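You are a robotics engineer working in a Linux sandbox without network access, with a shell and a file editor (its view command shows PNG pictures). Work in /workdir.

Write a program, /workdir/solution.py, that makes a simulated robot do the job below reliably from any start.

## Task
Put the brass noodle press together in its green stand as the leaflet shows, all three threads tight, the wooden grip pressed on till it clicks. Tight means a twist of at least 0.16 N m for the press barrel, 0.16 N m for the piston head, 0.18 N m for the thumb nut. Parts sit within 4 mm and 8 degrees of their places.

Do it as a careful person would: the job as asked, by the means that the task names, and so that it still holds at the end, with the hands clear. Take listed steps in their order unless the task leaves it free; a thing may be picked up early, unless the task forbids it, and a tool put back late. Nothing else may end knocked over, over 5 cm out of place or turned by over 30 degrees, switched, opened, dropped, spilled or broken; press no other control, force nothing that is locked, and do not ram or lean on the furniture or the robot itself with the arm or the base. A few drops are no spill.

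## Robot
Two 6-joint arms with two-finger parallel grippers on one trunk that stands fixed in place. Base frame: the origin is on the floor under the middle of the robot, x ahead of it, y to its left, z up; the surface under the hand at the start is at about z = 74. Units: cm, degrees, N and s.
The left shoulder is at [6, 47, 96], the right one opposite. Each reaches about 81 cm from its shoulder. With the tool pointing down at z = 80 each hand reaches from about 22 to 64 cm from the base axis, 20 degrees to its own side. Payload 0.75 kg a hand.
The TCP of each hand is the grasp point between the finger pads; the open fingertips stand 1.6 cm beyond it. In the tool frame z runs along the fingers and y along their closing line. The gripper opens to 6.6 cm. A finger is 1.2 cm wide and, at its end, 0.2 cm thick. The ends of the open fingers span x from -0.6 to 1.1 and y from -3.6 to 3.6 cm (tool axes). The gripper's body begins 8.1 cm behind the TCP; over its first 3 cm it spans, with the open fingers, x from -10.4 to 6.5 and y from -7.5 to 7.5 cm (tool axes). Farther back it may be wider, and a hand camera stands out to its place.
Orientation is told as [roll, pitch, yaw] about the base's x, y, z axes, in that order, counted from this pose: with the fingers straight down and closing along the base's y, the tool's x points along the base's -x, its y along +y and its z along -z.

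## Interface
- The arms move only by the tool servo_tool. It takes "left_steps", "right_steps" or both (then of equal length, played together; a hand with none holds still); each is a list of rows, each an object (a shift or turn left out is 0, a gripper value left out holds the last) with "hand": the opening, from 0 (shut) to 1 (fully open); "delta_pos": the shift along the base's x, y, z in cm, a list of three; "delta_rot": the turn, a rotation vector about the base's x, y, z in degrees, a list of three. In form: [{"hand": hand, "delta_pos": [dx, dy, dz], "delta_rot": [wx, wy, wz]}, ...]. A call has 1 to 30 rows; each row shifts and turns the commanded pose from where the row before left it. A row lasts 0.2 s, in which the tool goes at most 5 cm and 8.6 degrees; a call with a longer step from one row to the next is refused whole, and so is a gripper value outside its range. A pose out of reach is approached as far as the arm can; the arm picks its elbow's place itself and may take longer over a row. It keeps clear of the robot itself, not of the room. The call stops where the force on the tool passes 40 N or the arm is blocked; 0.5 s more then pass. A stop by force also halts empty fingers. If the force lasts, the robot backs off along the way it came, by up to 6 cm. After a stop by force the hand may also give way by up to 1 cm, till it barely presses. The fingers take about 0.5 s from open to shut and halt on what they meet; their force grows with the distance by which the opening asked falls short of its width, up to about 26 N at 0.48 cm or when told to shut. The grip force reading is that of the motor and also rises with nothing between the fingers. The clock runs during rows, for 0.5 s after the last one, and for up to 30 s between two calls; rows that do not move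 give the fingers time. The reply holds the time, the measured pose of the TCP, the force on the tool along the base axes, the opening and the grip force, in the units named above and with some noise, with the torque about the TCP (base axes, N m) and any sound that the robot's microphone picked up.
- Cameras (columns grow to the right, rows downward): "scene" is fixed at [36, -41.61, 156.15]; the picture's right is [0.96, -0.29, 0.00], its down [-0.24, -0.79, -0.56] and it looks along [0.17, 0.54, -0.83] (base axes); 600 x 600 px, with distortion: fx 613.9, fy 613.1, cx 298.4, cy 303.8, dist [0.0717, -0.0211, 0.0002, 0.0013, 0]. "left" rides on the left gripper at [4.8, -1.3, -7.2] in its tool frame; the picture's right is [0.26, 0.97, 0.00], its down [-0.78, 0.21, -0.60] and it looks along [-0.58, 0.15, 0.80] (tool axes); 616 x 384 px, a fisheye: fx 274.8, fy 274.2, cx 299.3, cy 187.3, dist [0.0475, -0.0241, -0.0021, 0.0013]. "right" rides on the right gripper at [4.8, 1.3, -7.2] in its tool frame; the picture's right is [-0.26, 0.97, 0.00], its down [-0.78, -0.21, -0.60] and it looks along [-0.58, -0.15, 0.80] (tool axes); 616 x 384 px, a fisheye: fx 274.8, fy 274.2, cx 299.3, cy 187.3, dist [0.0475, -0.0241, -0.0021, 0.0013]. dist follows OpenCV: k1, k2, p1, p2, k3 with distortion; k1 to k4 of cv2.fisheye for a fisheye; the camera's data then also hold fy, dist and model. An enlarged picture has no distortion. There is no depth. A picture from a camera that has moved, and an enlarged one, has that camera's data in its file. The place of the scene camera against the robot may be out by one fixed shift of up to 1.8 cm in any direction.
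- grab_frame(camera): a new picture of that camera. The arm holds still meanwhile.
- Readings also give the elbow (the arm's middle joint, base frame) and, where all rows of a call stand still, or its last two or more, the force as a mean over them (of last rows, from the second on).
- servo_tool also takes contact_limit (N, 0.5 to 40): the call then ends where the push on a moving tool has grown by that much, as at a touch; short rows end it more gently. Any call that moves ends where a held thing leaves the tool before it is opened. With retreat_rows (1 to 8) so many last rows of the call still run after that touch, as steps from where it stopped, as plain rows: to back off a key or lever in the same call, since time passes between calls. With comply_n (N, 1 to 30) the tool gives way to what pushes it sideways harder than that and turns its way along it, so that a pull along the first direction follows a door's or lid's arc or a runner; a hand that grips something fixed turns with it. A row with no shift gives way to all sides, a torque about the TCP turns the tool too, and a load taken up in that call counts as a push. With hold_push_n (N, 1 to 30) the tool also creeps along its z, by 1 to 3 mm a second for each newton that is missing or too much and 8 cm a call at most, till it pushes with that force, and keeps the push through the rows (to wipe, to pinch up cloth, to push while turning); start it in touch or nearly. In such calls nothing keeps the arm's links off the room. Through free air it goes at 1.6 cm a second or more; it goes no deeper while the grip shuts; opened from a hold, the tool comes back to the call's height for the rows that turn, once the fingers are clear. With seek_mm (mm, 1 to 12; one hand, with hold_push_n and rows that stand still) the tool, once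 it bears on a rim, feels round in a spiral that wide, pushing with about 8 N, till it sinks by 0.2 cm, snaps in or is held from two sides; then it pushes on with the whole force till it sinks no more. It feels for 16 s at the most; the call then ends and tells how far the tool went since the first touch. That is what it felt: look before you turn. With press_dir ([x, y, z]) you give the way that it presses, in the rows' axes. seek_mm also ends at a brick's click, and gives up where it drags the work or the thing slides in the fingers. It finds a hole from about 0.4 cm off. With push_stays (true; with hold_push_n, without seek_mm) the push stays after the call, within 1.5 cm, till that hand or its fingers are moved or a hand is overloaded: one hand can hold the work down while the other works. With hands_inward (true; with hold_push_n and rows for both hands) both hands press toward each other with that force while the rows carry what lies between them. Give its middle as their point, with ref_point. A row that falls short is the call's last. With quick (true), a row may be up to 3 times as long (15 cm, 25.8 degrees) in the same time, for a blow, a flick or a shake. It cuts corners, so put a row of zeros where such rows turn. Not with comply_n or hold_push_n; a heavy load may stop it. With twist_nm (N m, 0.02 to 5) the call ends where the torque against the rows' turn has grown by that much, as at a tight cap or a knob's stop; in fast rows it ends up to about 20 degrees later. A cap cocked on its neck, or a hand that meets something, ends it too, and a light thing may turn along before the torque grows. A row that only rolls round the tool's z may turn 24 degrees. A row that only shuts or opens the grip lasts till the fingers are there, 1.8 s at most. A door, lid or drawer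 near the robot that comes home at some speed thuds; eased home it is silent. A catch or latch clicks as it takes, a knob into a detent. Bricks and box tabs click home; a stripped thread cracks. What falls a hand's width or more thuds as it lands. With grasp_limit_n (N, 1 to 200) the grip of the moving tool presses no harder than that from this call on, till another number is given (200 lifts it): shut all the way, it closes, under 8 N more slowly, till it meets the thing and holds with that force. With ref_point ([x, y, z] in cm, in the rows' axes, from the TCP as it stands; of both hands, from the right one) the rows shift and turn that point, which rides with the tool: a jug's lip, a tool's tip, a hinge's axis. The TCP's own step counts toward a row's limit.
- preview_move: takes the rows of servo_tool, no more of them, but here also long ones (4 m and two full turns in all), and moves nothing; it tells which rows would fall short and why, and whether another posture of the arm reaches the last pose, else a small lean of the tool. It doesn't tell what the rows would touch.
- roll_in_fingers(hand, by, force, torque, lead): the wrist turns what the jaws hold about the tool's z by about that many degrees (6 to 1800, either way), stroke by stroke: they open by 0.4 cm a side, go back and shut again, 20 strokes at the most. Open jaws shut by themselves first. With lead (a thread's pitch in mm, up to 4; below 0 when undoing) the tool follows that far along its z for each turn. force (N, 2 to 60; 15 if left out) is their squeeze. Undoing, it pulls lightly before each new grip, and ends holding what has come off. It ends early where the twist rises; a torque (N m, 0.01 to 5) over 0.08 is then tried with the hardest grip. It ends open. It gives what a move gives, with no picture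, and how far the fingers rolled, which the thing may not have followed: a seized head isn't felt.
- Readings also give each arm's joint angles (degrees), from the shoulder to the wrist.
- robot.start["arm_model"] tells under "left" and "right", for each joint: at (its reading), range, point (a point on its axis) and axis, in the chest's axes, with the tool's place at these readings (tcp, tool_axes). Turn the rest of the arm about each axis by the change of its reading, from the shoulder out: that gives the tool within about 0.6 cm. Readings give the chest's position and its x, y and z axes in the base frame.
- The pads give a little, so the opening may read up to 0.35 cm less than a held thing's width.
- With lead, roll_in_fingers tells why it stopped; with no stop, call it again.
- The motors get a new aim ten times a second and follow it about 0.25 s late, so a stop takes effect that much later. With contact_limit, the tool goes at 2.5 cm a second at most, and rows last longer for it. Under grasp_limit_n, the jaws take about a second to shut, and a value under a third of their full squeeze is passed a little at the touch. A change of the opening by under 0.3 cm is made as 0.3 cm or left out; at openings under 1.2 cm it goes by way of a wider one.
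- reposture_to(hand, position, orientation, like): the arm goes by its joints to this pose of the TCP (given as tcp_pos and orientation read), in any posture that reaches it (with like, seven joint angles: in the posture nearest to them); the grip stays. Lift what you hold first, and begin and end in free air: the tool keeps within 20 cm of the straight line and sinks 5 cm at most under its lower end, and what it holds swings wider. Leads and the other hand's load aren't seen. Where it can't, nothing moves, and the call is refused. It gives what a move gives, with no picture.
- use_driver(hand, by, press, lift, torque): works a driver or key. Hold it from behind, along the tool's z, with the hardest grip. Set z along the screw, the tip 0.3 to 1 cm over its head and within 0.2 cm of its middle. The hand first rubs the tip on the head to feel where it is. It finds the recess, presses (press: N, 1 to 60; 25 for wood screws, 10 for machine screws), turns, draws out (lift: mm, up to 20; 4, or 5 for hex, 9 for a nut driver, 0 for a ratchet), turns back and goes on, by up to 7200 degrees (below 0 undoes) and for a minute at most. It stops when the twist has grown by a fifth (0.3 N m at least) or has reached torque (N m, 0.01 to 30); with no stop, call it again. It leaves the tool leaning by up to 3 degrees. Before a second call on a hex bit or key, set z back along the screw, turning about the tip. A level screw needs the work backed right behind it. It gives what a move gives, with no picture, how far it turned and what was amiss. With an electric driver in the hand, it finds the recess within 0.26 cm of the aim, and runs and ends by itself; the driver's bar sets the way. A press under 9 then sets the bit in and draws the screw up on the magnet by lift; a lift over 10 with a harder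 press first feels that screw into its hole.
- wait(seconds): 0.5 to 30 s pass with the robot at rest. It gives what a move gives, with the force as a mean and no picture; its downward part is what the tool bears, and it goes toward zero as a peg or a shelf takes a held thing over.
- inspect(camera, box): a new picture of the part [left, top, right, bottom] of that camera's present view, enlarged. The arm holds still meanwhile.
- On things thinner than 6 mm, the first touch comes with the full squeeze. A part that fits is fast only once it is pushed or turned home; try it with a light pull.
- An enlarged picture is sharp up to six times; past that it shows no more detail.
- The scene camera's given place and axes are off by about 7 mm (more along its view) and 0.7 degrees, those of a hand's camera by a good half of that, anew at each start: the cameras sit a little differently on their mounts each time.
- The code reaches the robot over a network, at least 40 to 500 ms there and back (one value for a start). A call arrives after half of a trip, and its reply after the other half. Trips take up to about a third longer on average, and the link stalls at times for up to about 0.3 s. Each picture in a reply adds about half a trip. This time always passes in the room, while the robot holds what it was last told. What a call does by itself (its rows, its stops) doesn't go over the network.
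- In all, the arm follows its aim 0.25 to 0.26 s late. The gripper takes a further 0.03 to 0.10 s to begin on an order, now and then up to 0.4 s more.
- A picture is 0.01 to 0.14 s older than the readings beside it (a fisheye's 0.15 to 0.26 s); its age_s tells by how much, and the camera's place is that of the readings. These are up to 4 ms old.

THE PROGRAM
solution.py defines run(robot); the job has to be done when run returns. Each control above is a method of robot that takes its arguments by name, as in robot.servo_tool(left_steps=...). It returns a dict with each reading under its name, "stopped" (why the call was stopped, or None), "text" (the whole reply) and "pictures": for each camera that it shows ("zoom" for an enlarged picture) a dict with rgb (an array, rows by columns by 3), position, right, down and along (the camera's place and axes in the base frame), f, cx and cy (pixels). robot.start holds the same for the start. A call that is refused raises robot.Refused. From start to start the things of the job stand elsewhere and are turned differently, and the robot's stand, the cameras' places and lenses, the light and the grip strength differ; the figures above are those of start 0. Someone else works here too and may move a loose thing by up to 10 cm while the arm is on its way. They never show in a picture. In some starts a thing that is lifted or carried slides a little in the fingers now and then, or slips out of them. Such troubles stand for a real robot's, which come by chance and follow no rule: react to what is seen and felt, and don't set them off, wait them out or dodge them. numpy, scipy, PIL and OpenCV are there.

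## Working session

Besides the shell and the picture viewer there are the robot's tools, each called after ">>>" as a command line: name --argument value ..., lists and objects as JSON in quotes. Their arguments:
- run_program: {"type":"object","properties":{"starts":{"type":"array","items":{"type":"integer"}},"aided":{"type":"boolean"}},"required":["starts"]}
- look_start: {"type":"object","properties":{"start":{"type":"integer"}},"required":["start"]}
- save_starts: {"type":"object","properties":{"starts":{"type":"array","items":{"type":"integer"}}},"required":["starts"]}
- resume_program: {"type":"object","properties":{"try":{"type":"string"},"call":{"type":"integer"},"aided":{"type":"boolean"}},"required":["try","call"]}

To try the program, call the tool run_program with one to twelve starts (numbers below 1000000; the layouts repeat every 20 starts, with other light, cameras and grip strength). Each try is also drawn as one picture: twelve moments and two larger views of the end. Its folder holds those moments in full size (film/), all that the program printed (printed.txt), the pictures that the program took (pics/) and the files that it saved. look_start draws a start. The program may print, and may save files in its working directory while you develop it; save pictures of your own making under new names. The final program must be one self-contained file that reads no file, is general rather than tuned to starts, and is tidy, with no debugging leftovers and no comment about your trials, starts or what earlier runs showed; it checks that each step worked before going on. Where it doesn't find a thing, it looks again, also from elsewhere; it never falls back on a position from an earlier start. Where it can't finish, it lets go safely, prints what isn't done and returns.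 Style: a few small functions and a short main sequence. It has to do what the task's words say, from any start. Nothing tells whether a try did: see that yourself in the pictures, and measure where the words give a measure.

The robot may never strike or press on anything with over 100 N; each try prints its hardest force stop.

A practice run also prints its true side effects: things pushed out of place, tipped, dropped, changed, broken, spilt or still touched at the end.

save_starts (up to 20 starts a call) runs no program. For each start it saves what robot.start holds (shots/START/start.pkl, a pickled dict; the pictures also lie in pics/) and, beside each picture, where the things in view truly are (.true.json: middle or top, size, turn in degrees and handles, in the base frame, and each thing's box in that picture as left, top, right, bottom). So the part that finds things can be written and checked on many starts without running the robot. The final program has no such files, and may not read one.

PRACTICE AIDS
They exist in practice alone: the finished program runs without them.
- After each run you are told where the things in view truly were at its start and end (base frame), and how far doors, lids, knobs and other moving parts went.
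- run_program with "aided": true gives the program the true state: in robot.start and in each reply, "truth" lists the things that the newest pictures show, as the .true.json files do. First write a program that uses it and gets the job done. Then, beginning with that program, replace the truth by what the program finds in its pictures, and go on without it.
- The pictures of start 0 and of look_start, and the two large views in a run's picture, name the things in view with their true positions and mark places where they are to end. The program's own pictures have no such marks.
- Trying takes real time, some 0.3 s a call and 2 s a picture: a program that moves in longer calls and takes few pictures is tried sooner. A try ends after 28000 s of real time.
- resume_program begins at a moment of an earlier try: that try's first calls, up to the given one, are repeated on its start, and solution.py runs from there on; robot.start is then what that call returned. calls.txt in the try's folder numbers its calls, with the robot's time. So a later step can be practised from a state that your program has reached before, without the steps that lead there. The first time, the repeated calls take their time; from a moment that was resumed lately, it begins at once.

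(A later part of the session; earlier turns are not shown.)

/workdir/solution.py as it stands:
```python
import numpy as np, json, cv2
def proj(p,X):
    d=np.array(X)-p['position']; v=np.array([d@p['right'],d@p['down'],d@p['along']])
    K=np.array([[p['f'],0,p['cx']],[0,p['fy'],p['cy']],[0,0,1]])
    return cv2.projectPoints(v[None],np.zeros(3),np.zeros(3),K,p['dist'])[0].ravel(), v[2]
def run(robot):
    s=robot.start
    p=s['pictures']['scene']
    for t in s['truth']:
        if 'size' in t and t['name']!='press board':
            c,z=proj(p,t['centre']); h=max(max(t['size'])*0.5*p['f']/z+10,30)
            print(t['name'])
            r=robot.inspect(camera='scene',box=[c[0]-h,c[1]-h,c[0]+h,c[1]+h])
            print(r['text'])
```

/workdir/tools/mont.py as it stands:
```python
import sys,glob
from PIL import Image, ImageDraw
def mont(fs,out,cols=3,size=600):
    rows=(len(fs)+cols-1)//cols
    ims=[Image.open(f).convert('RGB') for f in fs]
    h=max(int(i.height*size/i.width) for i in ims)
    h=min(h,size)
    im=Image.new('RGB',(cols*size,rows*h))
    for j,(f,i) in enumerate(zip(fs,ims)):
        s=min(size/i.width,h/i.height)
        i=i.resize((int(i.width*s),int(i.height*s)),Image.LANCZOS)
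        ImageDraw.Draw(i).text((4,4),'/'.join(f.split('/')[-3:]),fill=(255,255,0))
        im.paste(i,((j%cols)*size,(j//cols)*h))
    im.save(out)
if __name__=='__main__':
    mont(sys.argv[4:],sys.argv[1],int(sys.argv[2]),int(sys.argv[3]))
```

View /tmp/m0.png

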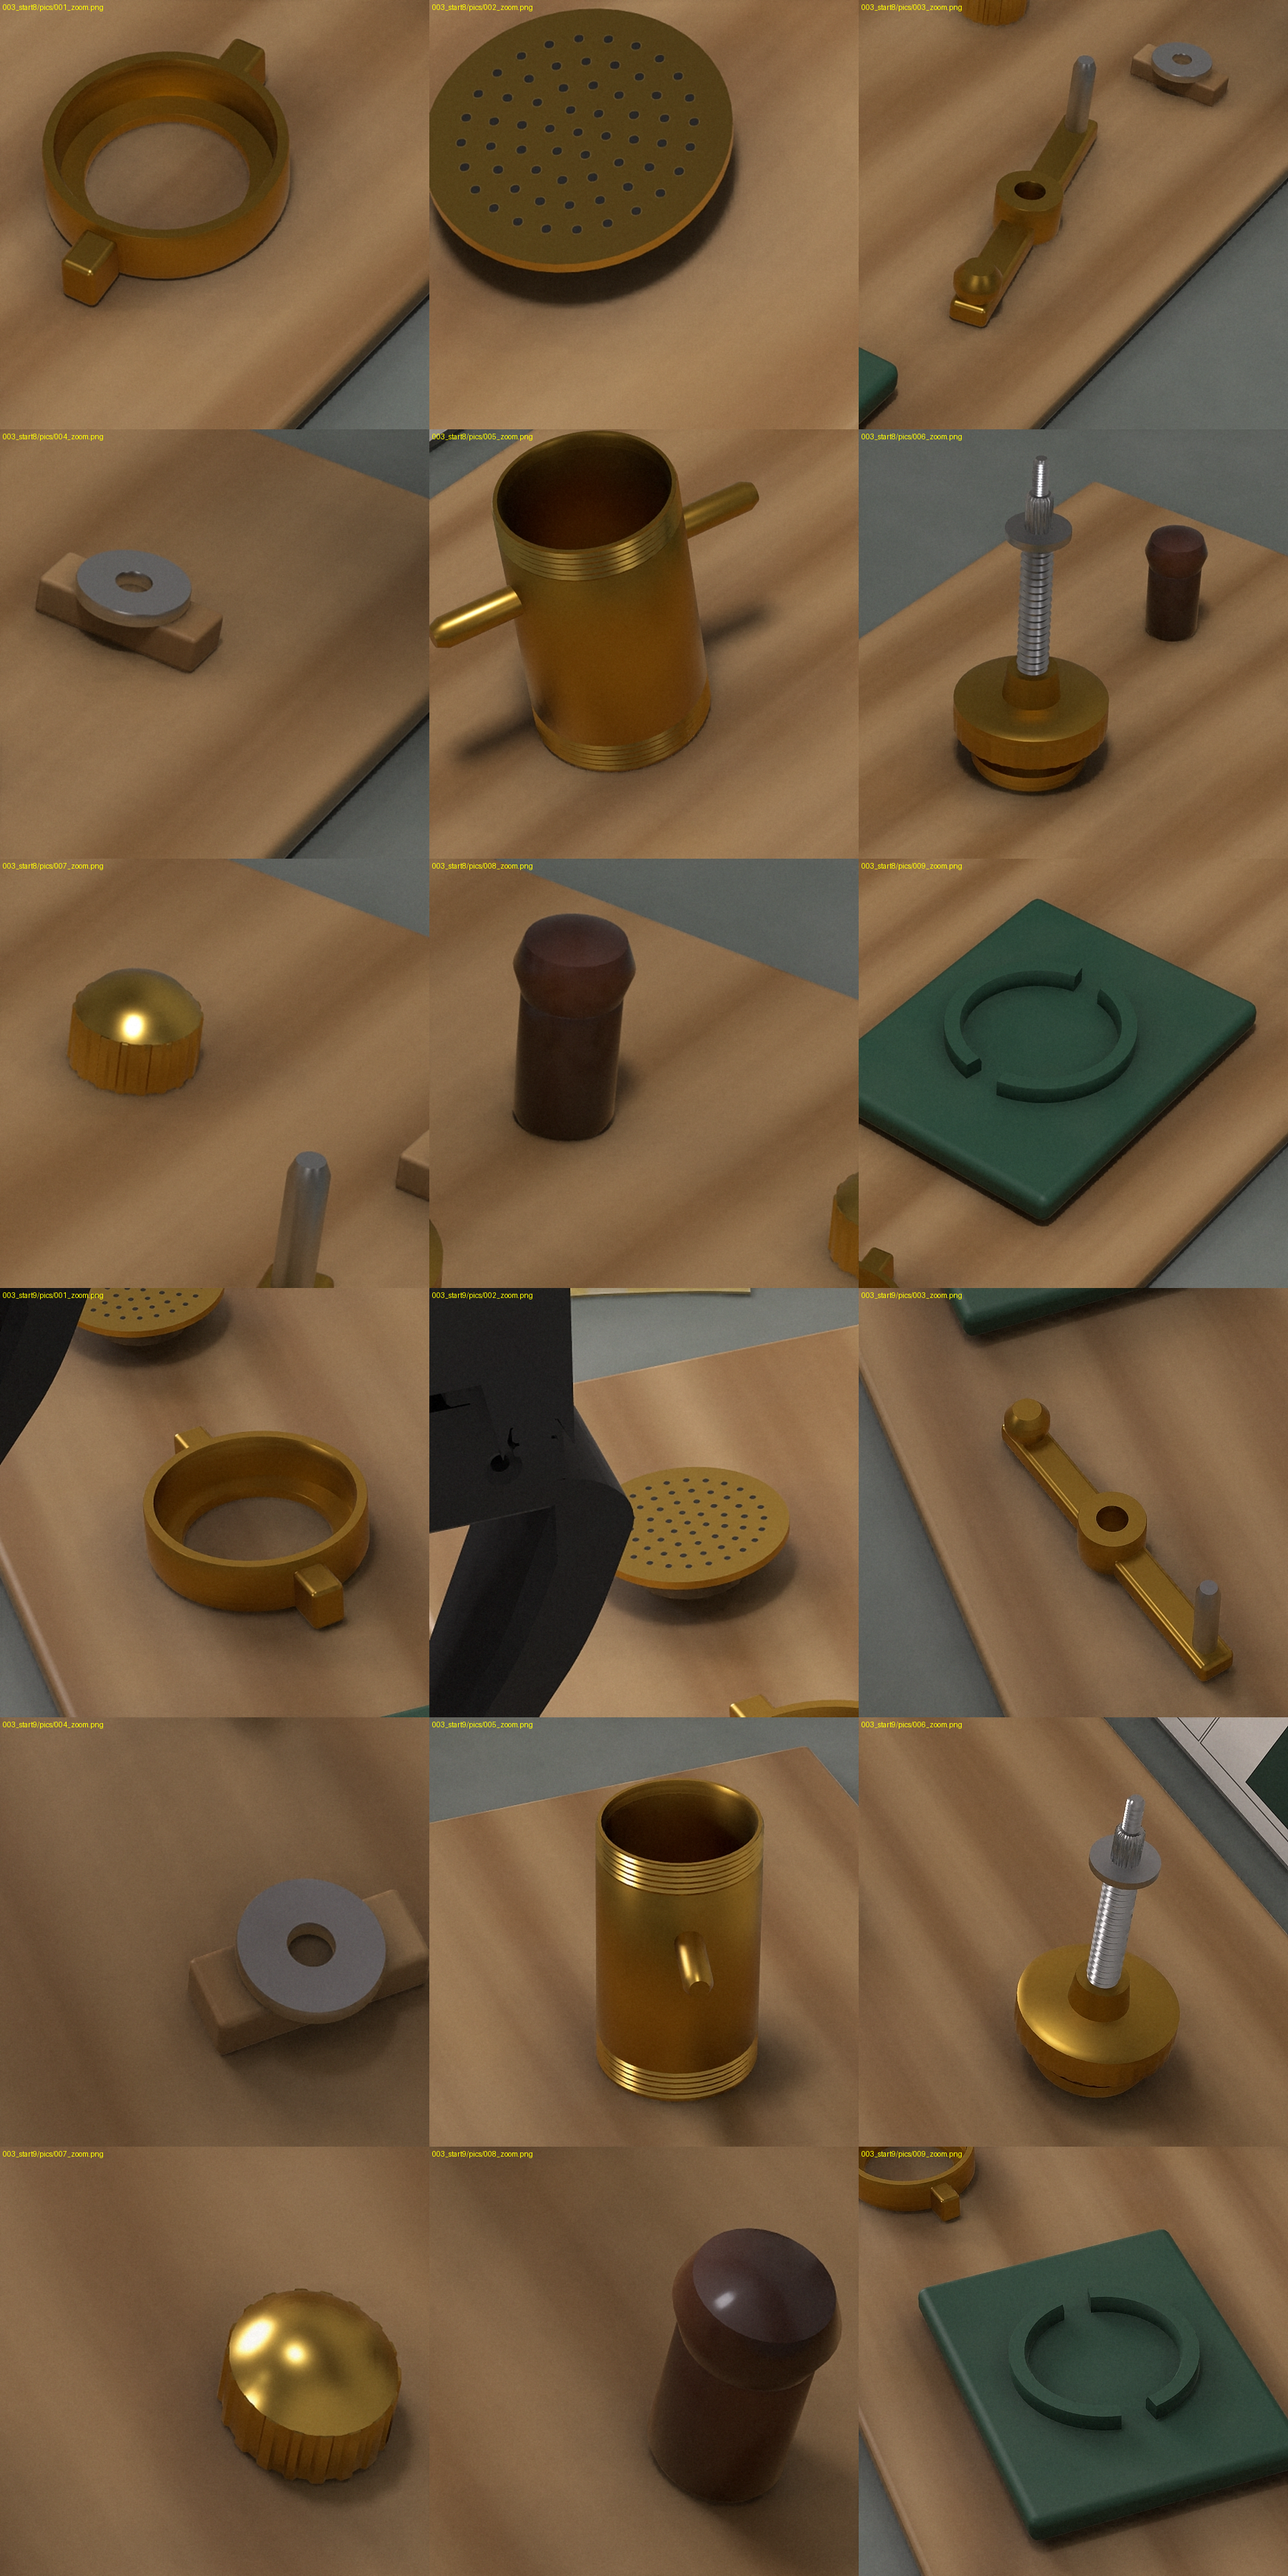

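View /tmp/m1.png

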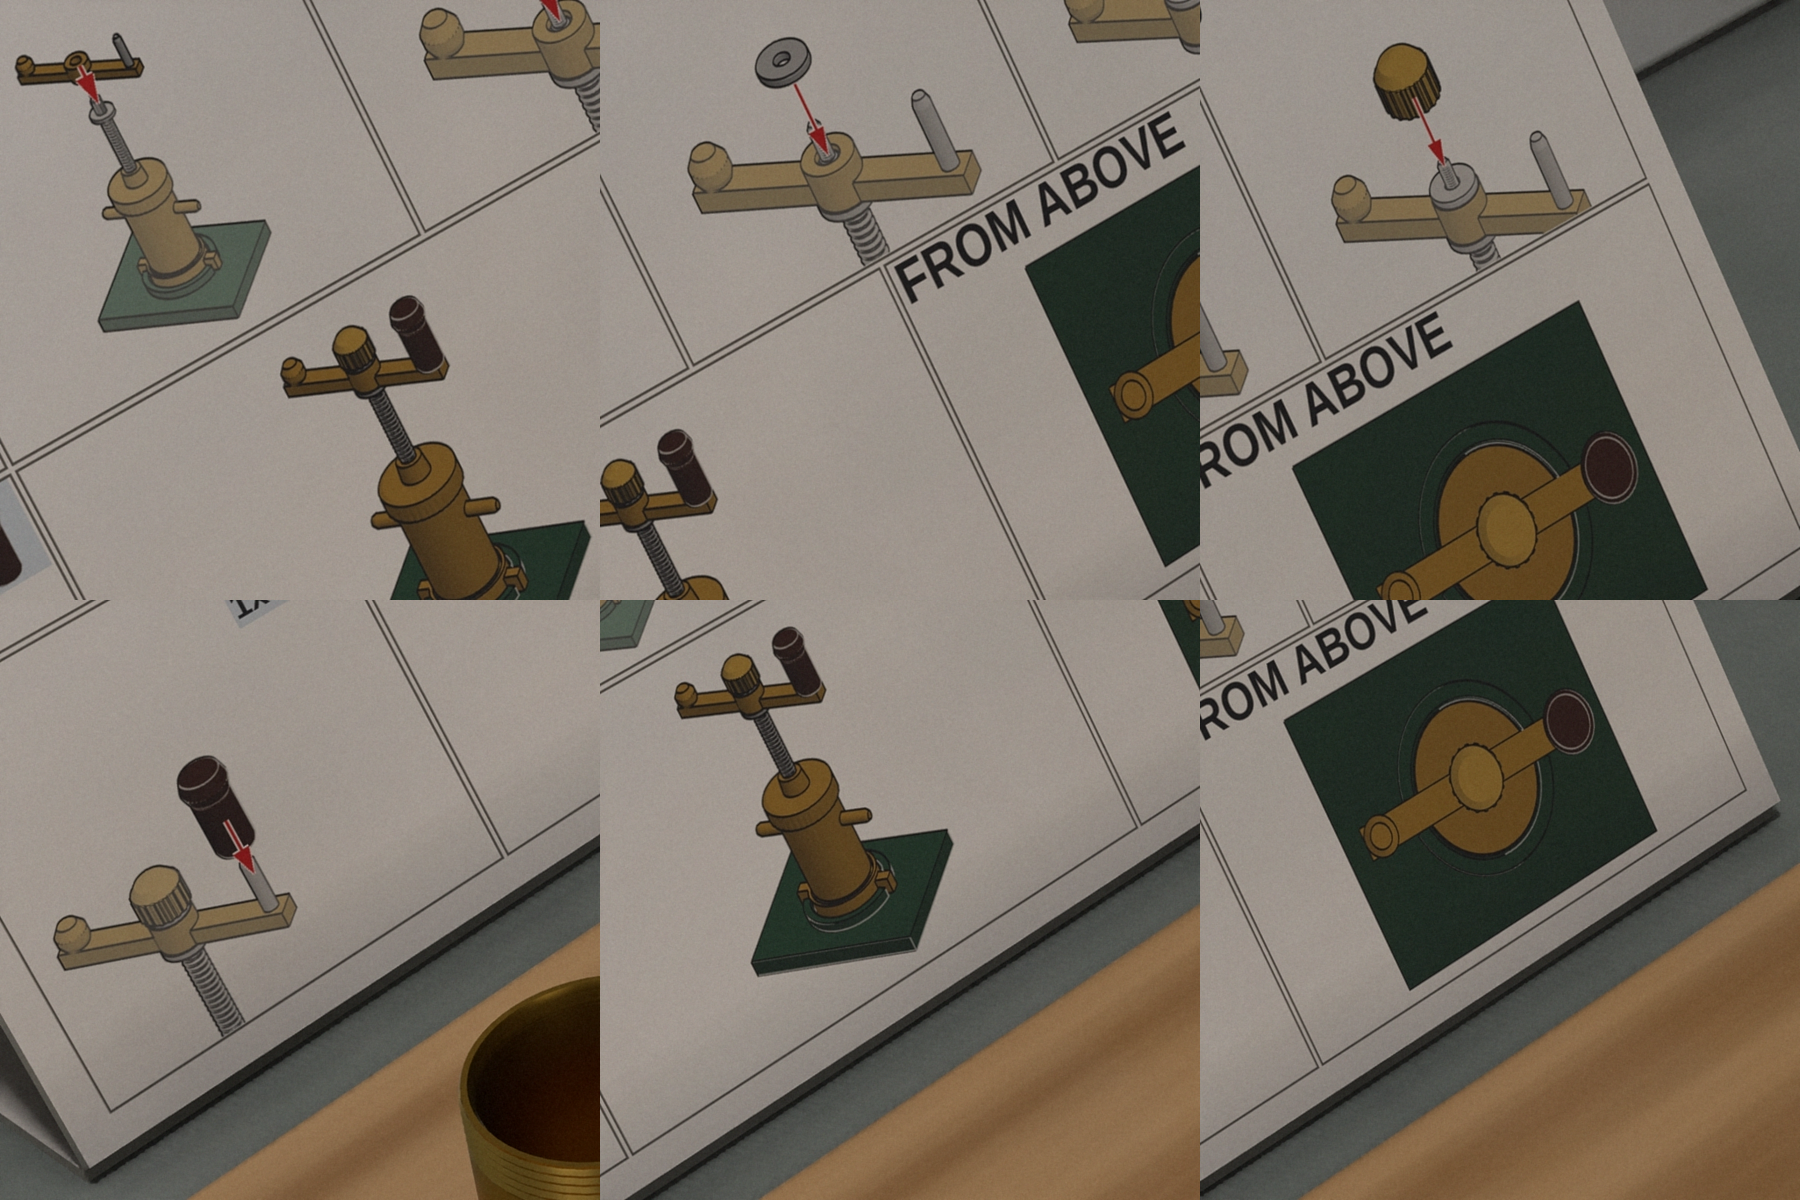

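```bash
cd /workdir; mkdir -p dev; cat > dev/base0.py <<'EOF'
import numpy as np, json, cv2, pickle, time, os
from scipy.spatial.transform import Rotation as Rot
R0=np.diag([-1.,1,-1])
def ori(o): return Rot.from_euler('xyz',o,degrees=True).as_matrix()@R0
def rv(R): return np.degrees(Rot.from_matrix(R).as_rotvec())
def cam_axes(p): return np.array([p['right'],p['down'],p['along']]).T
def proj(p,X):
    v=(np.atleast_2d(X)-p['position'])@cam_axes(p)
    K=np.array([[p['f'],0,p['cx']],[0,p.get('fy',p['f']),p['cy']],[0,0,1]])
    if p.get('model')=='fisheye':
        return cv2.fisheye.projectPoints(v[None],np.zeros(3),np.zeros(3),K,p['dist'])[0][0]
    return cv2.projectPoints(v,np.zeros(3),np.zeros(3),K,p.get('dist',np.zeros(5)))[0][:,0]
class A:
    def __init__(s,robot): s.r=robot; s.last=robot.start
    def pose(s,h): return np.array(s.last[h+'_tcp_pos']),ori(s.last[h+'_orientation'])
    def show(s,h,tag=''):
        l=s.last; print(tag,h,l['time_s'],l[h+'_tcp_pos'],l[h+'_orientation'],'F',l[h+'_force'],'T',l[h+'_torque'],'op',l[h+'_opening'],l[h+'_gripper_force'],l['stopped'])
    def rows(s,h,rows,**k):
        s.last=s.r.servo_tool(**{h+'_steps':rows},**k); return s.last
    def by(s,h,d=(0,0,0),w=(0,0,0),n=None,step=3,**k):
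        d=np.array(d,float);w=np.array(w,float)
        n=n or int(max(1,np.ceil(np.linalg.norm(d)/step),np.ceil(np.linalg.norm(w)/7)))
        return s.rows(h,[{'delta_pos':list(d/n),'delta_rot':list(w/n)}]*n,**k)
    def to(s,h,p,o=(0,0,0),**k):
        p0,R=s.pose(h); return s.by(h,np.array(p)-p0,rv(ori(o)@R.T),**k)
EOF
cat > dev/e1.py <<'EOF'
def run(robot):
    a=A(robot); print(os.getcwd(), os.listdir('.'), os.cpu_count())
    a.show('left')
    a.by('left',n=1); a.show('left','zero'); print(a.last['text'], a.last['pictures'].keys())
    a.by('left',n=1); a.show('left','zero')
    a.to('left',[46,20,90]); a.show('left','to 46,20,90')
    a.by('left',n=2); a.show('left','zero')
    for ax in range(3):
        for st in [.05]*4+[-.05]*6+[.2,-.2]:
            d=np.zeros(3); d[ax]=st
            a.by('left',d); a.show('left',f'{ax} {st}')
    def look(h,X,rad):
        p=robot.grab_frame(camera=h)['pictures'][h]
        u=proj(p,X)[0]; d=np.linalg.norm(np.array(X)-p['position']); hw=rad/d*p['f']
        r=robot.inspect(camera=h,box=[u[0]-hw,u[1]-hw,u[0]+hw,u[1]+hw])
        print(r['text'],{k:(v if k!='rgb' else v.shape) for k,v in r['pictures']['zoom'].items()})
    a.to('left',[48,20,85]); a.show('left'); look('left',[48.1,20,75.6],5)
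    a.to('left',[48,31,84]); a.show('left'); look('left',[48.1,31,76],4)
    a.to('left',[48,31,92]);
    a.to('left',[58,24,92]); a.show('left'); look('left',[61.1,24,79],7)
    a.to('left',[51,4,88]); a.show('left'); look('left',[51.1,4,76],9)
    a.to('left',[35,25,100])
    a.to('right',[47,-13,86]); a.show('right'); look('right',[47.1,-13.2,76],7)
    a.to('right',[47,-24,82]); a.show('right'); look('right',[47.1,-24,76],3)
    a.to('right',[54,-24,82]); a.show('right'); look('right',[55.1,-24,76],3)
    a.to('right',[54,-24,86]);
    a.to('right',[60,-24,86]); a.show('right'); look('right',[63.1,-24,77],4)
    a.to('right',[58,-24,95]);
    a.to('right',[56,-13,95]); a.show('right'); look('right',[62.1,-13,81],8)
EOF
cat dev/base0.py dev/e1.py > solution.py
```

```text
(no output)
```

>>> run_program --starts '[1]' --aided true

```text
start 1: the program crashed; ended at 40 s after 53 calls; force stops 0; side effects: none; picture: runs/004_start1/film.png
truly, at the start (base frame, cm): lugged ring middle [48.1, 20.0, 75.6], turned -80.0 degrees; noodle disc middle [48.1, 31.0, 76.0], turned -90.0 degrees; press crank middle [47.1, -13.2, 76.7], turned -78.0 degrees; steel washer middle [47.1, -24.0, 75.8], turned -90.0 degrees; press barrel middle [61.1, 24.0, 79.1], turned -105.0 degrees; piston head middle [62.1, -13.0, 81.3], turned -90.0 degrees; thumb nut middle [55.1, -24.0, 75.8], turned -90.0 degrees; crank grip middle [63.1, -24.0, 77.1], turned -90.0 degrees; press stand middle [51.1, 4.0, 75.9], turned -90.0 degrees; press board middle [57.1, 4.0, 74.9], turned -90.0 degrees
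truly, at the end (base frame, cm): lugged ring middle [48.1, 20.0, 75.6], turned -80.0 degrees; noodle disc middle [48.1, 31.0, 76.0], turned -90.0 degrees; press crank middle [47.1, -13.2, 76.7], turned -78.0 degrees; steel washer middle [47.1, -24.0, 75.8], turned -90.0 degrees; press barrel middle [61.1, 24.0, 79.1], turned -105.0 degrees; piston head middle [62.1, -13.0, 81.3], turned -90.0 degrees; thumb nut middle [55.1, -24.0, 75.8], turned -90.0 degrees; crank grip middle [63.1, -24.0, 77.1], turned -90.0 degrees; press stand middle [51.1, 4.0, 75.9], turned -90.0 degrees; press board middle [57.1, 4.0, 74.9], turned -90.0 degrees; noodle press leaflet middle [84.3, 3.5, 87.3], turned -91.0 degrees
[0.08, 0.08, -0.02] op 6.61 0.1 None
2 -0.05 left 30.8 [45.55, 20.26, 89.95] [0.0, 0.7, 0.0] F [-2.2, 1.7, 0.5] T [0.11, 0.08, 0.0] op 6.61 0.1 None
2 0.2 left 31.6 [45.55, 20.25, 89.95] [0.0, 0.7, 0.0] F [-1.5, 1.3, 0.0] T [0.02, -0.01, -0.02] op 6.61 0.1 None
2 -0.2 left 32.3 [45.58, 20.23, 89.95] [-0.1, 0.6, 0.0] F [-4.4, 3.7, 0.9] T [0.08, 0.08, -0.04] op 6.61 0.1 None
 left 33.3 [47.59, 20.02, 85.06] [-0.1, 0.1, 0.1] F [-10.4, 5.5, 0.8] T [0.02, 0.11, 0.14] op 6.61 0.0 None
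3.33 times; it has an f, cx and cy of its own {'position': array([42.82, 18.83, 92.23]), 'right': array([-2.564e-01,  9.666e-01, -1.000e-04]), 'down': array([0.776 , 0.2058, 0.5962]), 'along': array([ 0.5763,  0.1528, -0.8028]), 'f': 916.0, 'cx': 324.4, 'cy': 651.4, 'age_s': 0.185, 'rgb': (616, 616, 3)}
 left 34.8 [48.2, 31.17, 83.23] [0.0, 0.7, 0.2] F [10.7, -5.3, -3.9] T [0.09, 0.06, 0.07] op 6.61 0.0 None
3.69 times; it has an f, cx and cy of its own {'position': array([43.42, 30.  , 90.45]), 'right': array([-0.258 ,  0.9662,  0.0037]), 'down': array([0.7824, 0.2066, 0.5875]), 'along': array([ 0.5669,  0.1543, -0.8092]), 'f': 1013.5, 'cx': 330.8, 'cy': 664.1, 'age_s': 0.193, 'rgb': (616, 616, 3)}
 left 37.7 [58.34, 23.76, 92.69] [-0.3, -1.0, -0.3] F [-15.9, 8.5, -2.4] T [-0.04, 0.04, -0.11] op 6.61 0.1 None
3.04 times; it has an f, cx and cy of its own {'position': array([53.41, 22.6 , 99.83]), 'right': array([-0.2505,  0.9681, -0.0082]), 'down': array([0.7655, 0.2033, 0.6105]), 'along': array([ 0.5928,  0.1466, -0.792 ]), 'f': 834.1, 'cx': 328.8, 'cy': 600.8, 'age_s': 0.19, 'rgb': (616, 616, 3)}
 left 39.4 [54.1, 12.73, 90.1] [0.3, -0.8, -0.3] F [-5.3, 4.0, 2.2] T [-0.12, -0.08, -0.11] op 6.61 0.0 None
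Traceback (most recent call last):
  File "solution.py", line 46, in run
    a.to('left',[51,4,88]); a.show('left'); look('left',[51.1,4,76],9)
                                            ~~~~^^^^^^^^^^^^^^^^^^^^^^
  File "solution.py", line 40, in look
    r=robot.inspect(camera=h,box=[u[0]-hw,u[1]-hw,u[0]+hw,u[1]+hw])
Refused: -96.74341341257309 is not a number from 0 to 384
```

```bash
cd /workdir; cut -c1-420 runs/004_start1/printed.txt; ls runs/004_start1/pics | wc -l
```

```text
/workdir/runs/004_start1 ['.link', 'solution.py', 'printed.txt', 'pics'] 2
 left 0.0 [26.32, 12.12, 106.85] [1.0, 0.6, -0.2] F [-0.4, -0.3, 0.4] T [-0.07, 0.01, 0.05] op 6.61 0.0 None
zero left 0.8 [26.36, 12.07, 106.85] [0.9, 0.5, -0.2] F [1.9, -4.1, 1.9] T [0.03, 0.09, -0.01] op 6.61 0.0 None
time_s: 0.8
left_tcp_pos: [26.36, 12.07, 106.85]
left_orientation: [0.9, 0.5, -0.2]
left_force: [1.9, -4.1, 1.9]
left_mean force: [2.2, -3.73, 2.29]
left_torque: [0.03, 0.09, -0.01]
left_opening: 6.61
left_gripper_force: 0.0
left_joint angles: [59.8, 9.5, 0.0, 76.2, 0.0, 95.3, 59.5]
left_elbow: [11.5, 37.6, 124.59]
right_tcp_pos: [32.39, -14.12, 102.7]
right_orientation: [-0.9, 0.8, 0.2]
right_force: [1.7, 2.7, 1.4]
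right_mean force: [-1.11, -1.52, -1.41]
right_torque: [-0.1, 0.05, -0.04]
right_opening: 6.61
right_gripper_force: 0.1
right_joint angles: [51.2, 13.1, 0.0, 79.3, 0.1, 88.9, 50.9]
right_elbow: [13.9, -37.21, 123.91]
left joints allow a turn about the tool's z of: [230.0, -110.0]
chest position: [-0.01, -0.01, 96.0]
chest axes: [[1.0, 0.0, 0.0], [0.0, 1.0, 0.0], [0.0, 0.0, 1.0]] dict_keys([])
zero left 1.5 [26.36, 12.08, 106.85] [0.9, 0.5, -0.2] F [2.1, -3.1, 1.6] T [0.1, 0.11, 0.0] op 6.61 0.0 None
to 46,20,90 left 4.1 [45.4, 20.38, 90.13] [0.1, 0.8, 0.1] F [-9.3, 5.8, 0.6] T [0.12, 0.09, 0.08] op 6.61 0.0 None
zero left 5.0 [45.47, 20.34, 90.13] [0.0, 0.7, 0.1] F [-9.3, 6.0, 0.2] T [0.14, 0.06, 0.08] op 6.61 0.1 None
0 0.05 left 5.8 [45.48, 20.34, 90.13] [0.0, 0.7, 0.1] F [-9.1, 5.2, 0.1] T [0.09, 0.04, 0.09] op 6.61 0.0 None
0 0.05 left 6.6 [45.56, 20.29, 90.12] [-0.1, 0.6, 0.0] F [-8.1, 4.1, 1.0] T [0.11, 0.01, 0.09] op 6.61 0.1 None
0 0.05 left 7.3 [45.51, 20.3, 90.02] [0.0, 0.7, 0.0] F [-9.8, 4.8, -0.1] T [0.07, 0.06, 0.07] op 6.61 0.2 None
0 0.05 left 8.1 [45.52, 20.3, 90.0] [0.0, 0.7, 0.0] F [-9.4, 6.3, 0.9] T [0.09, 0.02, 0.07] op 6.61 0.0 None
0 -0.05 left 8.8 [45.55, 20.28, 90.03] [0.0, 0.6, 0.0] F [-9.6, 6.8, -0.1] T [-0.03, -0.09, 0.05] op 6.61 0.0 None
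0 -0.05 left 9.6 [45.56, 20.28, 90.03] [0.0, 0.6, 0.0] F [-9.5, 5.7, -0.7] T [0.0, -0.13, 0.08] op 6.61 0.0 None
0 -0.05 left 10.3 [45.6, 20.27, 90.04] [-0.1, 0.6, 0.0] F [-2.9, 1.2, 0.9] T [0.1, 0.06, 0.07] op 6.61 0.1 None
0 -0.05 left 11.1 [45.6, 20.27, 90.04] [-0.1, 0.6, 0.0] F [-2.8, 1.6, 0.4] T [0.12, 0.1, 0.08] op 6.61 0.0 None
0 -0.05 left 11.9 [45.6, 20.27, 90.04] [-0.1, 0.6, 0.0] F [-4.2, 2.0, 1.0] T [0.11, 0.1, 0.08] op 6.61 0.1 None
0 -0.05 left 12.6 [45.65, 20.24, 90.03] [-0.1, 0.5, 0.0] F [2.8, -2.1, 2.2] T [0.13, 0.05, 0.02] op 6.61 0.1 None
0 0.2 left 13.4 [45.64, 20.24, 90.03] [-0.1, 0.5, 0.0] F [-6.6, 4.6, -1.5] T [-0.01, -0.13, 0.05] op 6.61 0.0 None
0 -0.2 left 14.1 [45.65, 20.24, 90.02] [-0.1, 0.5, 0.0] F [2.1, -1.5, 1.6] T [0.12, 0.09, -0.02] op 6.61 0.0 None
1 0.05 left 14.9 [45.64, 20.24, 90.01] [-0.1, 0.5, 0.0] F [1.6, -0.7, 1.5] T [0.1, 0.07, -0.02] op 6.61 0.0 None
1 0.05 left 15.6 [45.66, 20.22, 89.97] [-0.2, 0.5, 0.0] F [4.3, -2.8, 0.9] T [0.14, 0.13, 0.01] op 6.61 0.0 None
1 0.05 left 16.4 [45.65, 20.23, 89.96] [-0.2, 0.5, 0.0] F [3.8, -2.9, 1.8] T [0.12, 0.07, 0.08] op 6.61 0.1 None
1 0.05 left 17.2 [45.6, 20.27, 89.89] [-0.1, 0.6, 0.0] F [5.5, -5.0, 2.0] T [0.11, 0.08, 0.11] op 6.61 0.1 None
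1 -0.05 left 17.9 [45.59, 20.28, 89.89] [-0.1, 0.6, 0.0] F [3.3, -3.0, 0.2] T [0.06, -0.01, 0.08] op 6.61 0.0 None
1 -0.05 left 18.7 [45.59, 20.28, 89.88] [-0.1, 0.6, 0.0] F [0.4, -1.0, 0.4] T [-0.05, -0.1, 0.02] op 6.61 0.1 None
1 -0.05 left 19.4 [45.58, 20.29, 89.88] [-0.1, 0.6, 0.0] F [1.5, -1.3, -0.5] T [0.02, -0.09, 0.0] op 6.61 0.0 None
1 -0.05 left 20.2 [45.57, 20.29, 89.88] [0.0, 0.6, 0.0] F [-3.1, 3.6, -1.3] T [-0.04, -0.11, -0.03] op 6.61 0.1 None
1 -0.05 left 20.9 [45.57, 20.29, 89.89] [0.0, 0.6, 0.0] F [-3.5, 2.4, 0.0] T [-0.04, -0.14, 0.01] op 6.61 0.1 None
1 -0.05 left 21.7 [45.56, 20.3, 89.89] [0.0, 0.7, 0.0] F [-5.1, 4.3, 0.7] T [0.03, 0.02, -0.05] op 6.61 0.1 None
1 0.2 left 22.4 [45.59, 20.28, 89.89] [-0.1, 0.6, 0.0] F [2.3, -0.9, 1.0] T [0.1, 0.06, 0.0] op 6.61 0.1 None
1 -0.2 left 23.2 [45.59, 20.27, 89.89] [-0.1, 0.6, 0.0] F [-6.7, 4.8, -0.2] T [-0.02, -0.1, -0.07] op 6.61 0.0 None
2 0.05 left 24.0 [45.55, 20.29, 89.89] [0.0, 0.7, 0.0] F [-5.7, 5.3, -1.5] T [-0.05, -0.1, -0.06] op 6.61 0.0 None
2 0.05 left 24.8 [45.55, 20.28, 89.9] [0.0, 0.7, 0.0] F [-6.3, 4.8, -0.6] T [-0.03, -0.13, -0.05] op 6.61 0.1 None
2 0.05 left 25.5 [45.5, 20.3, 89.91] [0.1, 0.8, 0.0] F [-6.8, 5.4, -1.2] T [-0.02, -0.1, 0.01] op 6.61 0.1 None
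2 0.05 left 26.3 [45.5, 20.29, 89.92] [0.1, 0.8, 0.0] F [-6.3, 4.0, -1.8] T [-0.04, -0.11, -0.06] op 6.61 0.1 None
2 -0.05 left 27.0 [45.51, 20.28, 89.93] [0.1, 0.8, 0.0] F [-6.2, 4.1, -0.5] T [-0.04, -0.08, -0.04] op 6.61 0.2 None
2 -0.05 left 27.8 [45.52, 20.28, 89.94] [0.1, 0.8, 0.0] F [-5.7, 4.4, -1.4] T [0.0, -0.13, -0.05] op 6.61 0.2 None
2 -0.05 left 28.5 [45.52, 20.27, 89.94] [0.0, 0.8, 0.0] F [-3.3, 3.2, -0.1] T [0.08, 0.05, -0.04] op 6.61 0.1 None
2 -0.05 left 29.3 [45.55, 20.25, 89.95] [0.0, 0.7, 0.0] F [-2.2, 2.1, 0.3] T [0.06, 0.07, 0.01] op 6.61 0.1 None
2 -0.05 left 30.0 [45.55, 20.26, 89.95] [0.0, 0.7, 0.0] F [-2.7, 1.0, 1.0] T [0.08, 0.08, -0.02] op 6.61 0.1 None
2 -0.05 left 30.8 [45.55, 20.26, 89.95] [0.0, 0.7, 0.0] F [-2.2, 1.7, 0.5] T [0.11, 0.08, 0.0] op 6.61 0.1 None
2 0.2 left 31.6 [45.55, 20.25, 89.95] [0.0, 0.7, 0.0] F [-1.5, 1.3, 0.0] T [0.02, -0.01, -0.02] op 6.61 0.1 None
2 -0.2 left 32.3 [45.58, 20.23, 89.95] [-0.1, 0.6, 0.0] F [-4.4, 3.7, 0.9] T [0.08, 0.08, -0.04] op 6.61 0.1 None
 left 33.3 [47.59, 20.02, 85.06] [-0.1, 0.1, 0.1] F [-10.4, 5.5, 0.8] T [0.02, 0.11, 0.14] op 6.61 0.0 None
3.33 times; it has an f, cx and cy of its own {'position': array([42.82, 18.83, 92.23]), 'right': array([-2.564e-01,  9.666e-01, -1.000e-04]), 'down': array([0.776 , 0.2058, 0.5962]), 'along': array([ 0.5763,  0.1528, -0.8028]), 'f': 916.0, 'cx': 324.4, 'cy': 651.4, 'age_s': 0.185, 'rgb': (616, 616, 3)}
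 left 34.8 [48.2, 31.17, 83.23] [0.0, 0.7, 0.2] F [10.7, -5.3, -3.9] T [0.09, 0.06, 0.07] op 6.61 0.0 None
3.69 times; it has an f, cx and cy of its own {'position': array([43.42, 30.  , 90.45]), 'right': array([-0.258 ,  0.9662,  0.0037]), 'down': array([0.7824, 0.2066, 0.5875]), 'along': array([ 0.5669,  0.1543, -0.8092]), 'f': 1013.5, 'cx': 330.8, 'cy': 664.1, 'age_s': 0.193, 'rgb': (616, 616, 3)}
 left 37.7 [58.34, 23.76, 92.69] [-0.3, -1.0, -0.3] F [-15.9, 8.5, -2.4] T [-0.04, 0.04, -0.11] op 6.61 0.1 None
3.04 times; it has an f, cx and cy of its own {'position': array([53.41, 22.6 , 99.83]), 'right': array([-0.2505,  0.9681, -0.0082]), 'down': array([0.7655, 0.2033, 0.6105]), 'along': array([ 0.5928,  0.1466, -0.792 ]), 'f': 834.1, 'cx': 328.8, 'cy': 600.8, 'age_s': 0.19, 'rgb': (616, 616, 3)}
 left 39.4 [54.1, 12.73, 90.1] [0.3, -0.8, -0.3] F [-5.3, 4.0, 2.2] T [-0.12, -0.08, -0.11] op 6.61 0.0 None
Traceback (most recent call last):
  File "solution.py", line 46, in run
    a.to('left',[51,4,88]); a.show('left'); look('left',[51.1,4,76],9)
                                            ~~~~^^^^^^^^^^^^^^^^^^^^^^
  File "solution.py", line 40, in look
    r=robot.inspect(camera=h,box=[u[0]-hw,u[1]-hw,u[0]+hw,u[1]+hw])
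Refused: -96.74341341257309 is not a number from 0 to 384
20
```

```bash
cd /workdir; ls runs/004_start1/pics/*.png; python3 tools/mont.py /tmp/m0.png 3 616 $(ls runs/004_start1/pics/0[45]*left.png | head -3) runs/004_start1/pics/*zoom.png; tail -5 runs/004_start1/calls.txt
```

```text
runs/004_start1/pics/000_left.png
runs/004_start1/pics/000_right.png
runs/004_start1/pics/000_scene.png
runs/004_start1/pics/048_left.png
runs/004_start1/pics/049_zoom.png
runs/004_start1/pics/051_left.png
runs/004_start1/pics/052_zoom.png
runs/004_start1/pics/056_left.png
runs/004_start1/pics/057_zoom.png
runs/004_start1/pics/059_left.png
48 37.7 s servo_tool
49 37.7 s grab_frame
50 37.8 s inspect
51 39.4 s servo_tool
52 39.4 s grab_frame
```

View /tmp/m0.png

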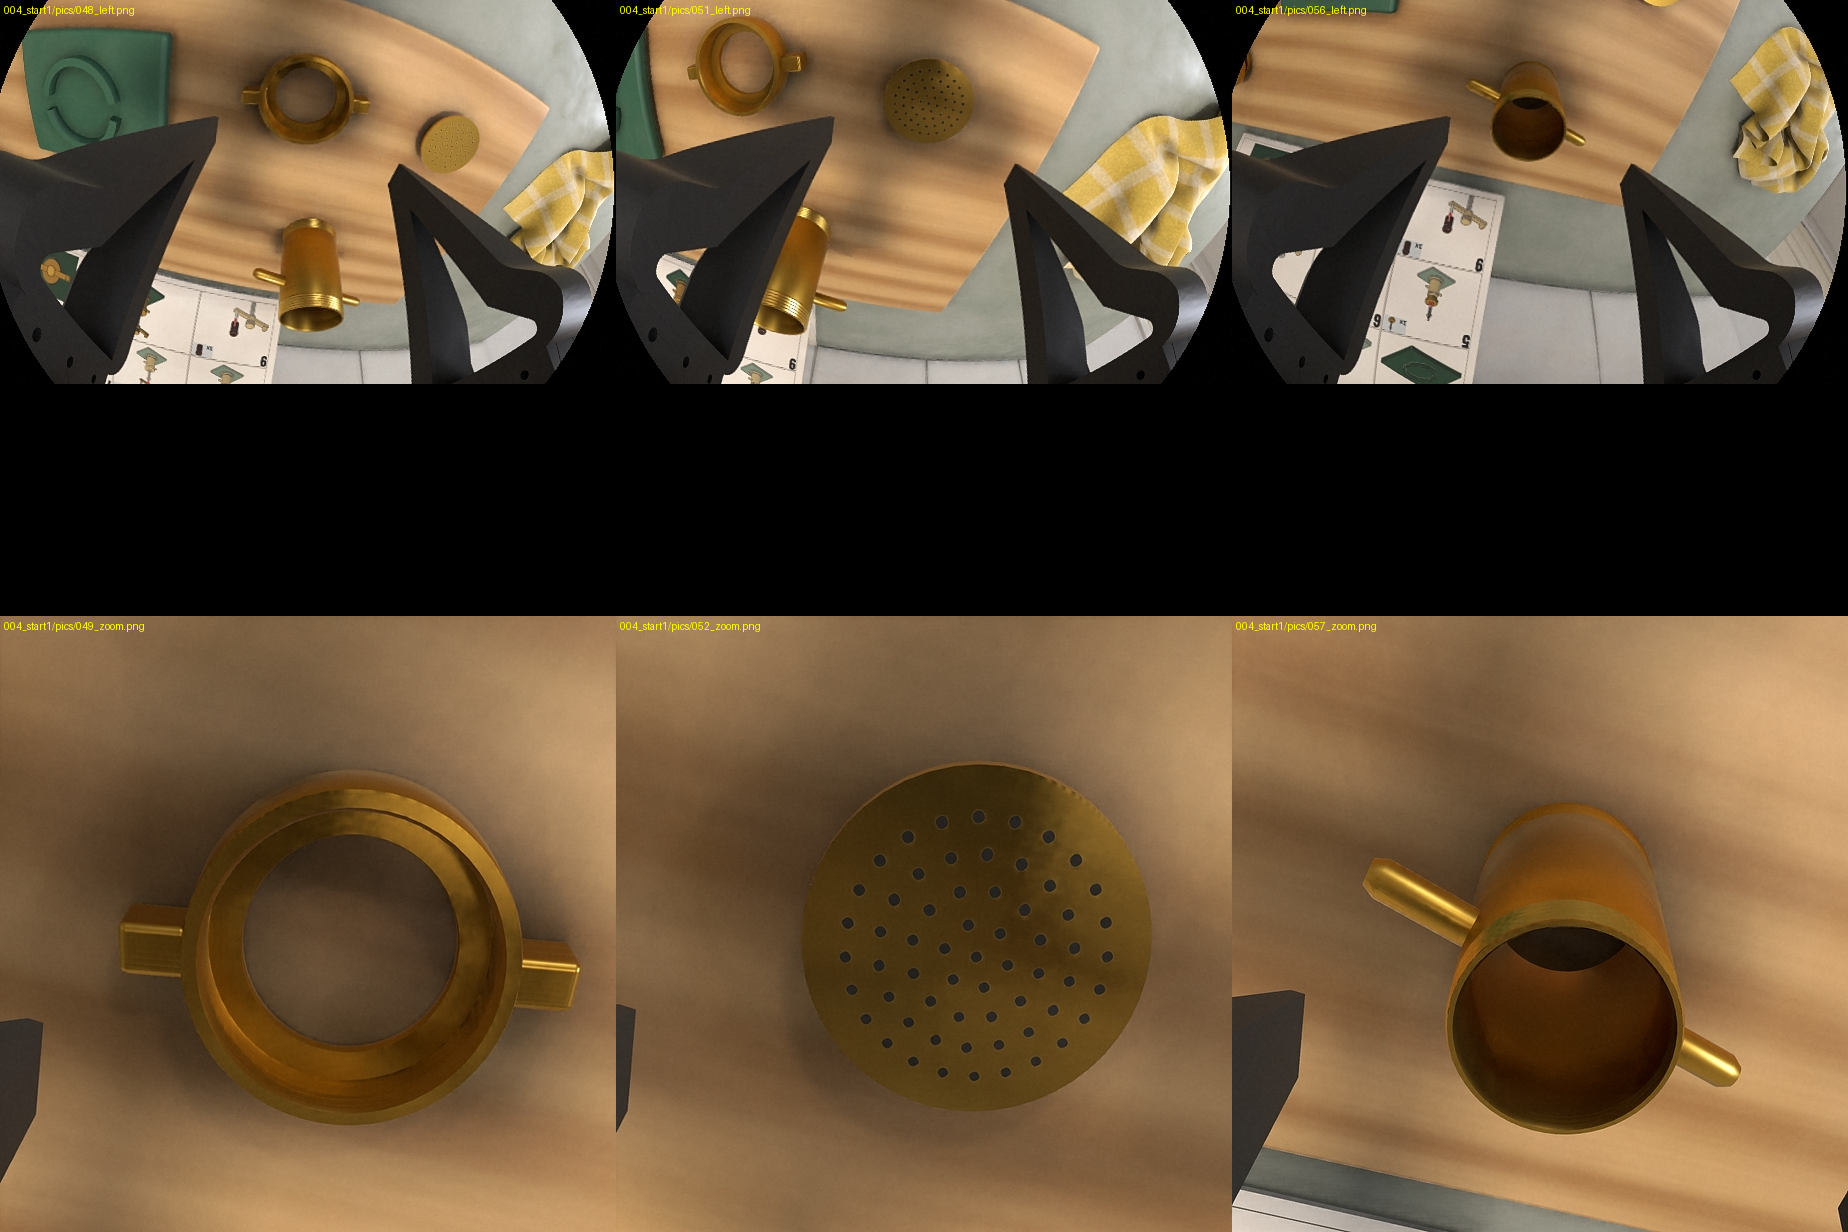

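```bash
cd /workdir; cat >> dev/base0.py <<'EOF'
class Log:
    """Wraps the robot and keeps every call and reply."""
    def __init__(s,r): s.r=r; s.start=r.start; s.Refused=r.Refused; s.log=[('start',{},{k:v for k,v in r.start.items() if k!='pictures'})]
    def __getattr__(s,n):
        def f(**k):
            o=getattr(s.r,n)(**k); s.log.append((n,k,{a:b for a,b in o.items() if a!='pictures'}))
            ex=[l for l in o['text'].split('\n') if l and not l.startswith(('left_','right_','time_s','chest')) and 'joints allow' not in l and 'f, cx and cy' not in l]
            if ex and n not in('grab_frame','inspect'): print('   >>',len(s.log)-1,n,' | '.join(ex))
            return o
        return f
    def save(s): pickle.dump(s.log,open('log.pkl','wb'))
def look(robot,h,X,rad):
    p=robot.grab_frame(camera=h)['pictures'][h]
    u=proj(p,X)[0]; d=np.linalg.norm(np.array(X)-p['position']); hw=rad/d*p['f']
    H,W=p['rgb'].shape[:2]
    return robot.inspect(camera=h,box=[max(0,u[0]-hw),max(0,u[1]-hw),min(W,u[0]+hw),min(H,u[1]+hw)])
EOF
cat > dev/e2.py <<'EOF'
def run(robot):
    robot=Log(robot)
    try: go(robot)
    finally: robot.save()
def go(robot):
    a=A(robot)
    a.to('right',[30,-35,100])
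    a.to('left',[51,4,88]); a.show('left'); look(robot,'left',[51.1,4,76],9)
    print('ramps',len(robot.log))
    for ax in range(3):
        for st in [.1]*8+[-.1]*16+[.1]*16+[-.1]*8:
            d=np.zeros(3); d[ax]=st
            a.by('left',d)
    print('rand',len(robot.log))
    rng=np.random.default_rng(0); cur=np.zeros(6)
    for i in range(60):
        t=rng.normal(size=6)*[.5,.5,.5,1,1,1]
        a.by('left',(t-cur)[:3],(t-cur)[3:],n=1 if i<30 else 3); cur=t
    print('end',len(robot.log))
    a.to('left',[30,35,100])
    a.to('right',[47,-13,86]); a.show('right'); look(robot,'right',[47.1,-13.2,76],7)
    a.to('right',[44,-24,80]); a.show('right'); look(robot,'right',[47.1,-24,76],3)
    a.to('right',[51,-24,80]); a.show('right'); look(robot,'right',[55.1,-24,76],3)
    a.to('right',[54,-24,84]);
    a.to('right',[58,-24,84]); a.show('right'); look(robot,'right',[63.1,-24,77],4)
    a.to('right',[54,-24,92]);
    a.to('right',[54,-13,92]); a.show('right'); look(robot,'right',[62.1,-13,81],8)
    a.to('right',[52,-13,88],[0,-35,0]); a.show('right'); look(robot,'right',[62.1,-13,81],8); look(robot,'right',[62.1,-13,86],2.5); look(robot,'right',[62.1,-13,77],4)
    a.to('right',[54,-13,81],[0,-45,0]); a.show('right'); look(robot,'right',[62.1,-13,81],8); look(robot,'right',[62.1,-13,86],2.5); look(robot,'right',[62.1,-13,77],4)
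    look(robot,'right',[63.1,-24,77],4)
    a.to('right',[45,-13,88],[0,-45,0])
    a.to('right',[38,-13,80],[0,-40,0]); a.show('right'); look(robot,'right',[47.1,-13.2,76],7); look(robot,'right',[47.1,-13.2,76],3)
    a.to('right',[38,-24,80],[0,-40,0]); a.show('right'); look(robot,'right',[47.1,-24,76],2.5); look(robot,'right',[55.1,-24,76],2.5)
EOF
cat dev/base0.py dev/e2.py > solution.py
```

```text
(no output)
```

>>> run_program --starts '[1]' --aided true

```text
start 1: the program ran to its end; ended at 196 s after 253 calls; force stops 0; side effects: none; picture: runs/005_start1/film.png
truly, at the start (base frame, cm): lugged ring middle [48.1, 20.0, 75.6], turned -80.0 degrees; noodle disc middle [48.1, 31.0, 76.0], turned -90.0 degrees; press crank middle [47.1, -13.2, 76.7], turned -78.0 degrees; steel washer middle [47.1, -24.0, 75.8], turned -90.0 degrees; press barrel middle [61.1, 24.0, 79.1], turned -105.0 degrees; piston head middle [62.1, -13.0, 81.3], turned -90.0 degrees; thumb nut middle [55.1, -24.0, 75.8], turned -90.0 degrees; crank grip middle [63.1, -24.0, 77.1], turned -90.0 degrees; press stand middle [51.1, 4.0, 75.9], turned -90.0 degrees; press board middle [57.1, 4.0, 74.9], turned -90.0 degrees
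truly, at the end (base frame, cm): lugged ring middle [48.1, 20.0, 75.6], turned -80.0 degrees; noodle disc middle [48.1, 31.0, 76.0], turned -90.0 degrees; press crank middle [47.1, -13.2, 76.7], turned -78.0 degrees; steel washer middle [47.1, -24.0, 75.8], turned -90.0 degrees; press barrel middle [61.1, 24.0, 79.1], turned -105.0 degrees; piston head middle [62.1, -13.0, 81.3], turned -90.0 degrees; thumb nut middle [55.1, -24.0, 75.8], turned -90.0 degrees; crank grip middle [63.1, -24.0, 77.1], turned -90.0 degrees; press stand middle [51.1, 4.0, 75.9], turned -90.0 degrees; press board middle [57.1, 4.0, 74.9], turned -90.0 degrees; yellow napkin middle [52.6, 56.5, 75.6], its own corners [[56.7, 60.0, 74.1], [61.0, 49.7, 75.0], [53.3, 43.6, 74.1], [39.4, 67.2, 74.1]], 34% lying open
   >> 2 servo_tool left hand out of reach, approached as far as the arm can: row 10 (row 10: the arm is stretched; short by 1.5 cm and 0.0 degrees)
 left 4.8 [47.29, 5.35, 90.39] [0.2, 0.5, 0.2] F [-4.2, 5.3, 1.4] T [0.02, -0.06, 0.16] op 6.61 0.0 None
ramps 5
   >> 9 servo_tool left hand out of reach, approached as far as the arm can: row 1 (row 1: the arm is stretched; short by 0.3 cm and 0.0 degrees)
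   >> 43 servo_tool left hand out of reach, approached as far as the arm can: row 1 (row 1: the arm is stretched; short by 0.3 cm and 0.0 degrees)
rand 149
   >> 168 servo_tool left hand out of reach, approached as far as the arm can: row 1 (row 1: the arm is stretched; short by 0.6 cm and 0.0 degrees)
end 209
 right 179.3 [46.75, -13.65, 85.39] [-0.3, 0.4, 0.0] F [-9.5, -8.4, 1.0] T [0.08, 0.0, 0.1] op 6.61 0.2 None
 right 181.0 [43.84, -23.58, 79.76] [-0.4, 0.6, -0.2] F [9.4, 6.2, -4.3] T [-0.08, 0.07, -0.11] op 6.61 0.2 None
 right 182.3 [50.98, -23.78, 80.41] [0.4, -0.3, 0.1] F [-10.6, -5.3, 0.9] T [-0.02, -0.08, -0.08] op 6.61 0.1 None
 right 184.4 [57.96, -24.14, 83.9] [0.0, 0.0, -0.2] F [-15.9, -6.5, 0.2] T [0.07, 0.0, -0.15] op 6.61 0.2 None
   >> 224 servo_tool right hand out of reach, approached as far as the arm can: row 4 (row 4: the arm is stretched; short by 0.9 cm and 0.0 degrees)
 right 187.3 [53.91, -13.67, 92.94] [0.2, -0.8, 0.3] F [-7.6, -6.7, -0.6] T [-0.01, -0.05, 0.16] op 6.61 0.0 None
 right 189.1 [51.97, -13.01, 87.27] [-0.7, -33.9, 0.0] F [10.1, 9.1, -3.9] T [-0.03, 0.03, 0.08] op 6.61 0.1 None
 right 190.8 [54.09, -13.37, 82.18] [1.0, -46.2, -0.9] F [1.2, 1.1, 3.7] T [-0.14, 0.02, -0.02] op 6.61 0.0 None
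 right 194.2 [37.97, -13.05, 81.43] [1.3, -40.6, -1.1] F [0.8, 2.1, 4.1] T [-0.13, -0.01, -0.06] op 6.61 0.1 None
 right 195.9 [37.69, -24.11, 79.25] [-0.8, -39.5, 0.7] F [4.0, 6.9, -5.8] T [-0.11, -0.05, -0.01] op 6.61 0.1 None
```

```bash
cd /workdir; python3 tools/mont.py /tmp/m0.png 4 500 runs/005_start1/pics/*zoom.png
```

```text
(no output)
```

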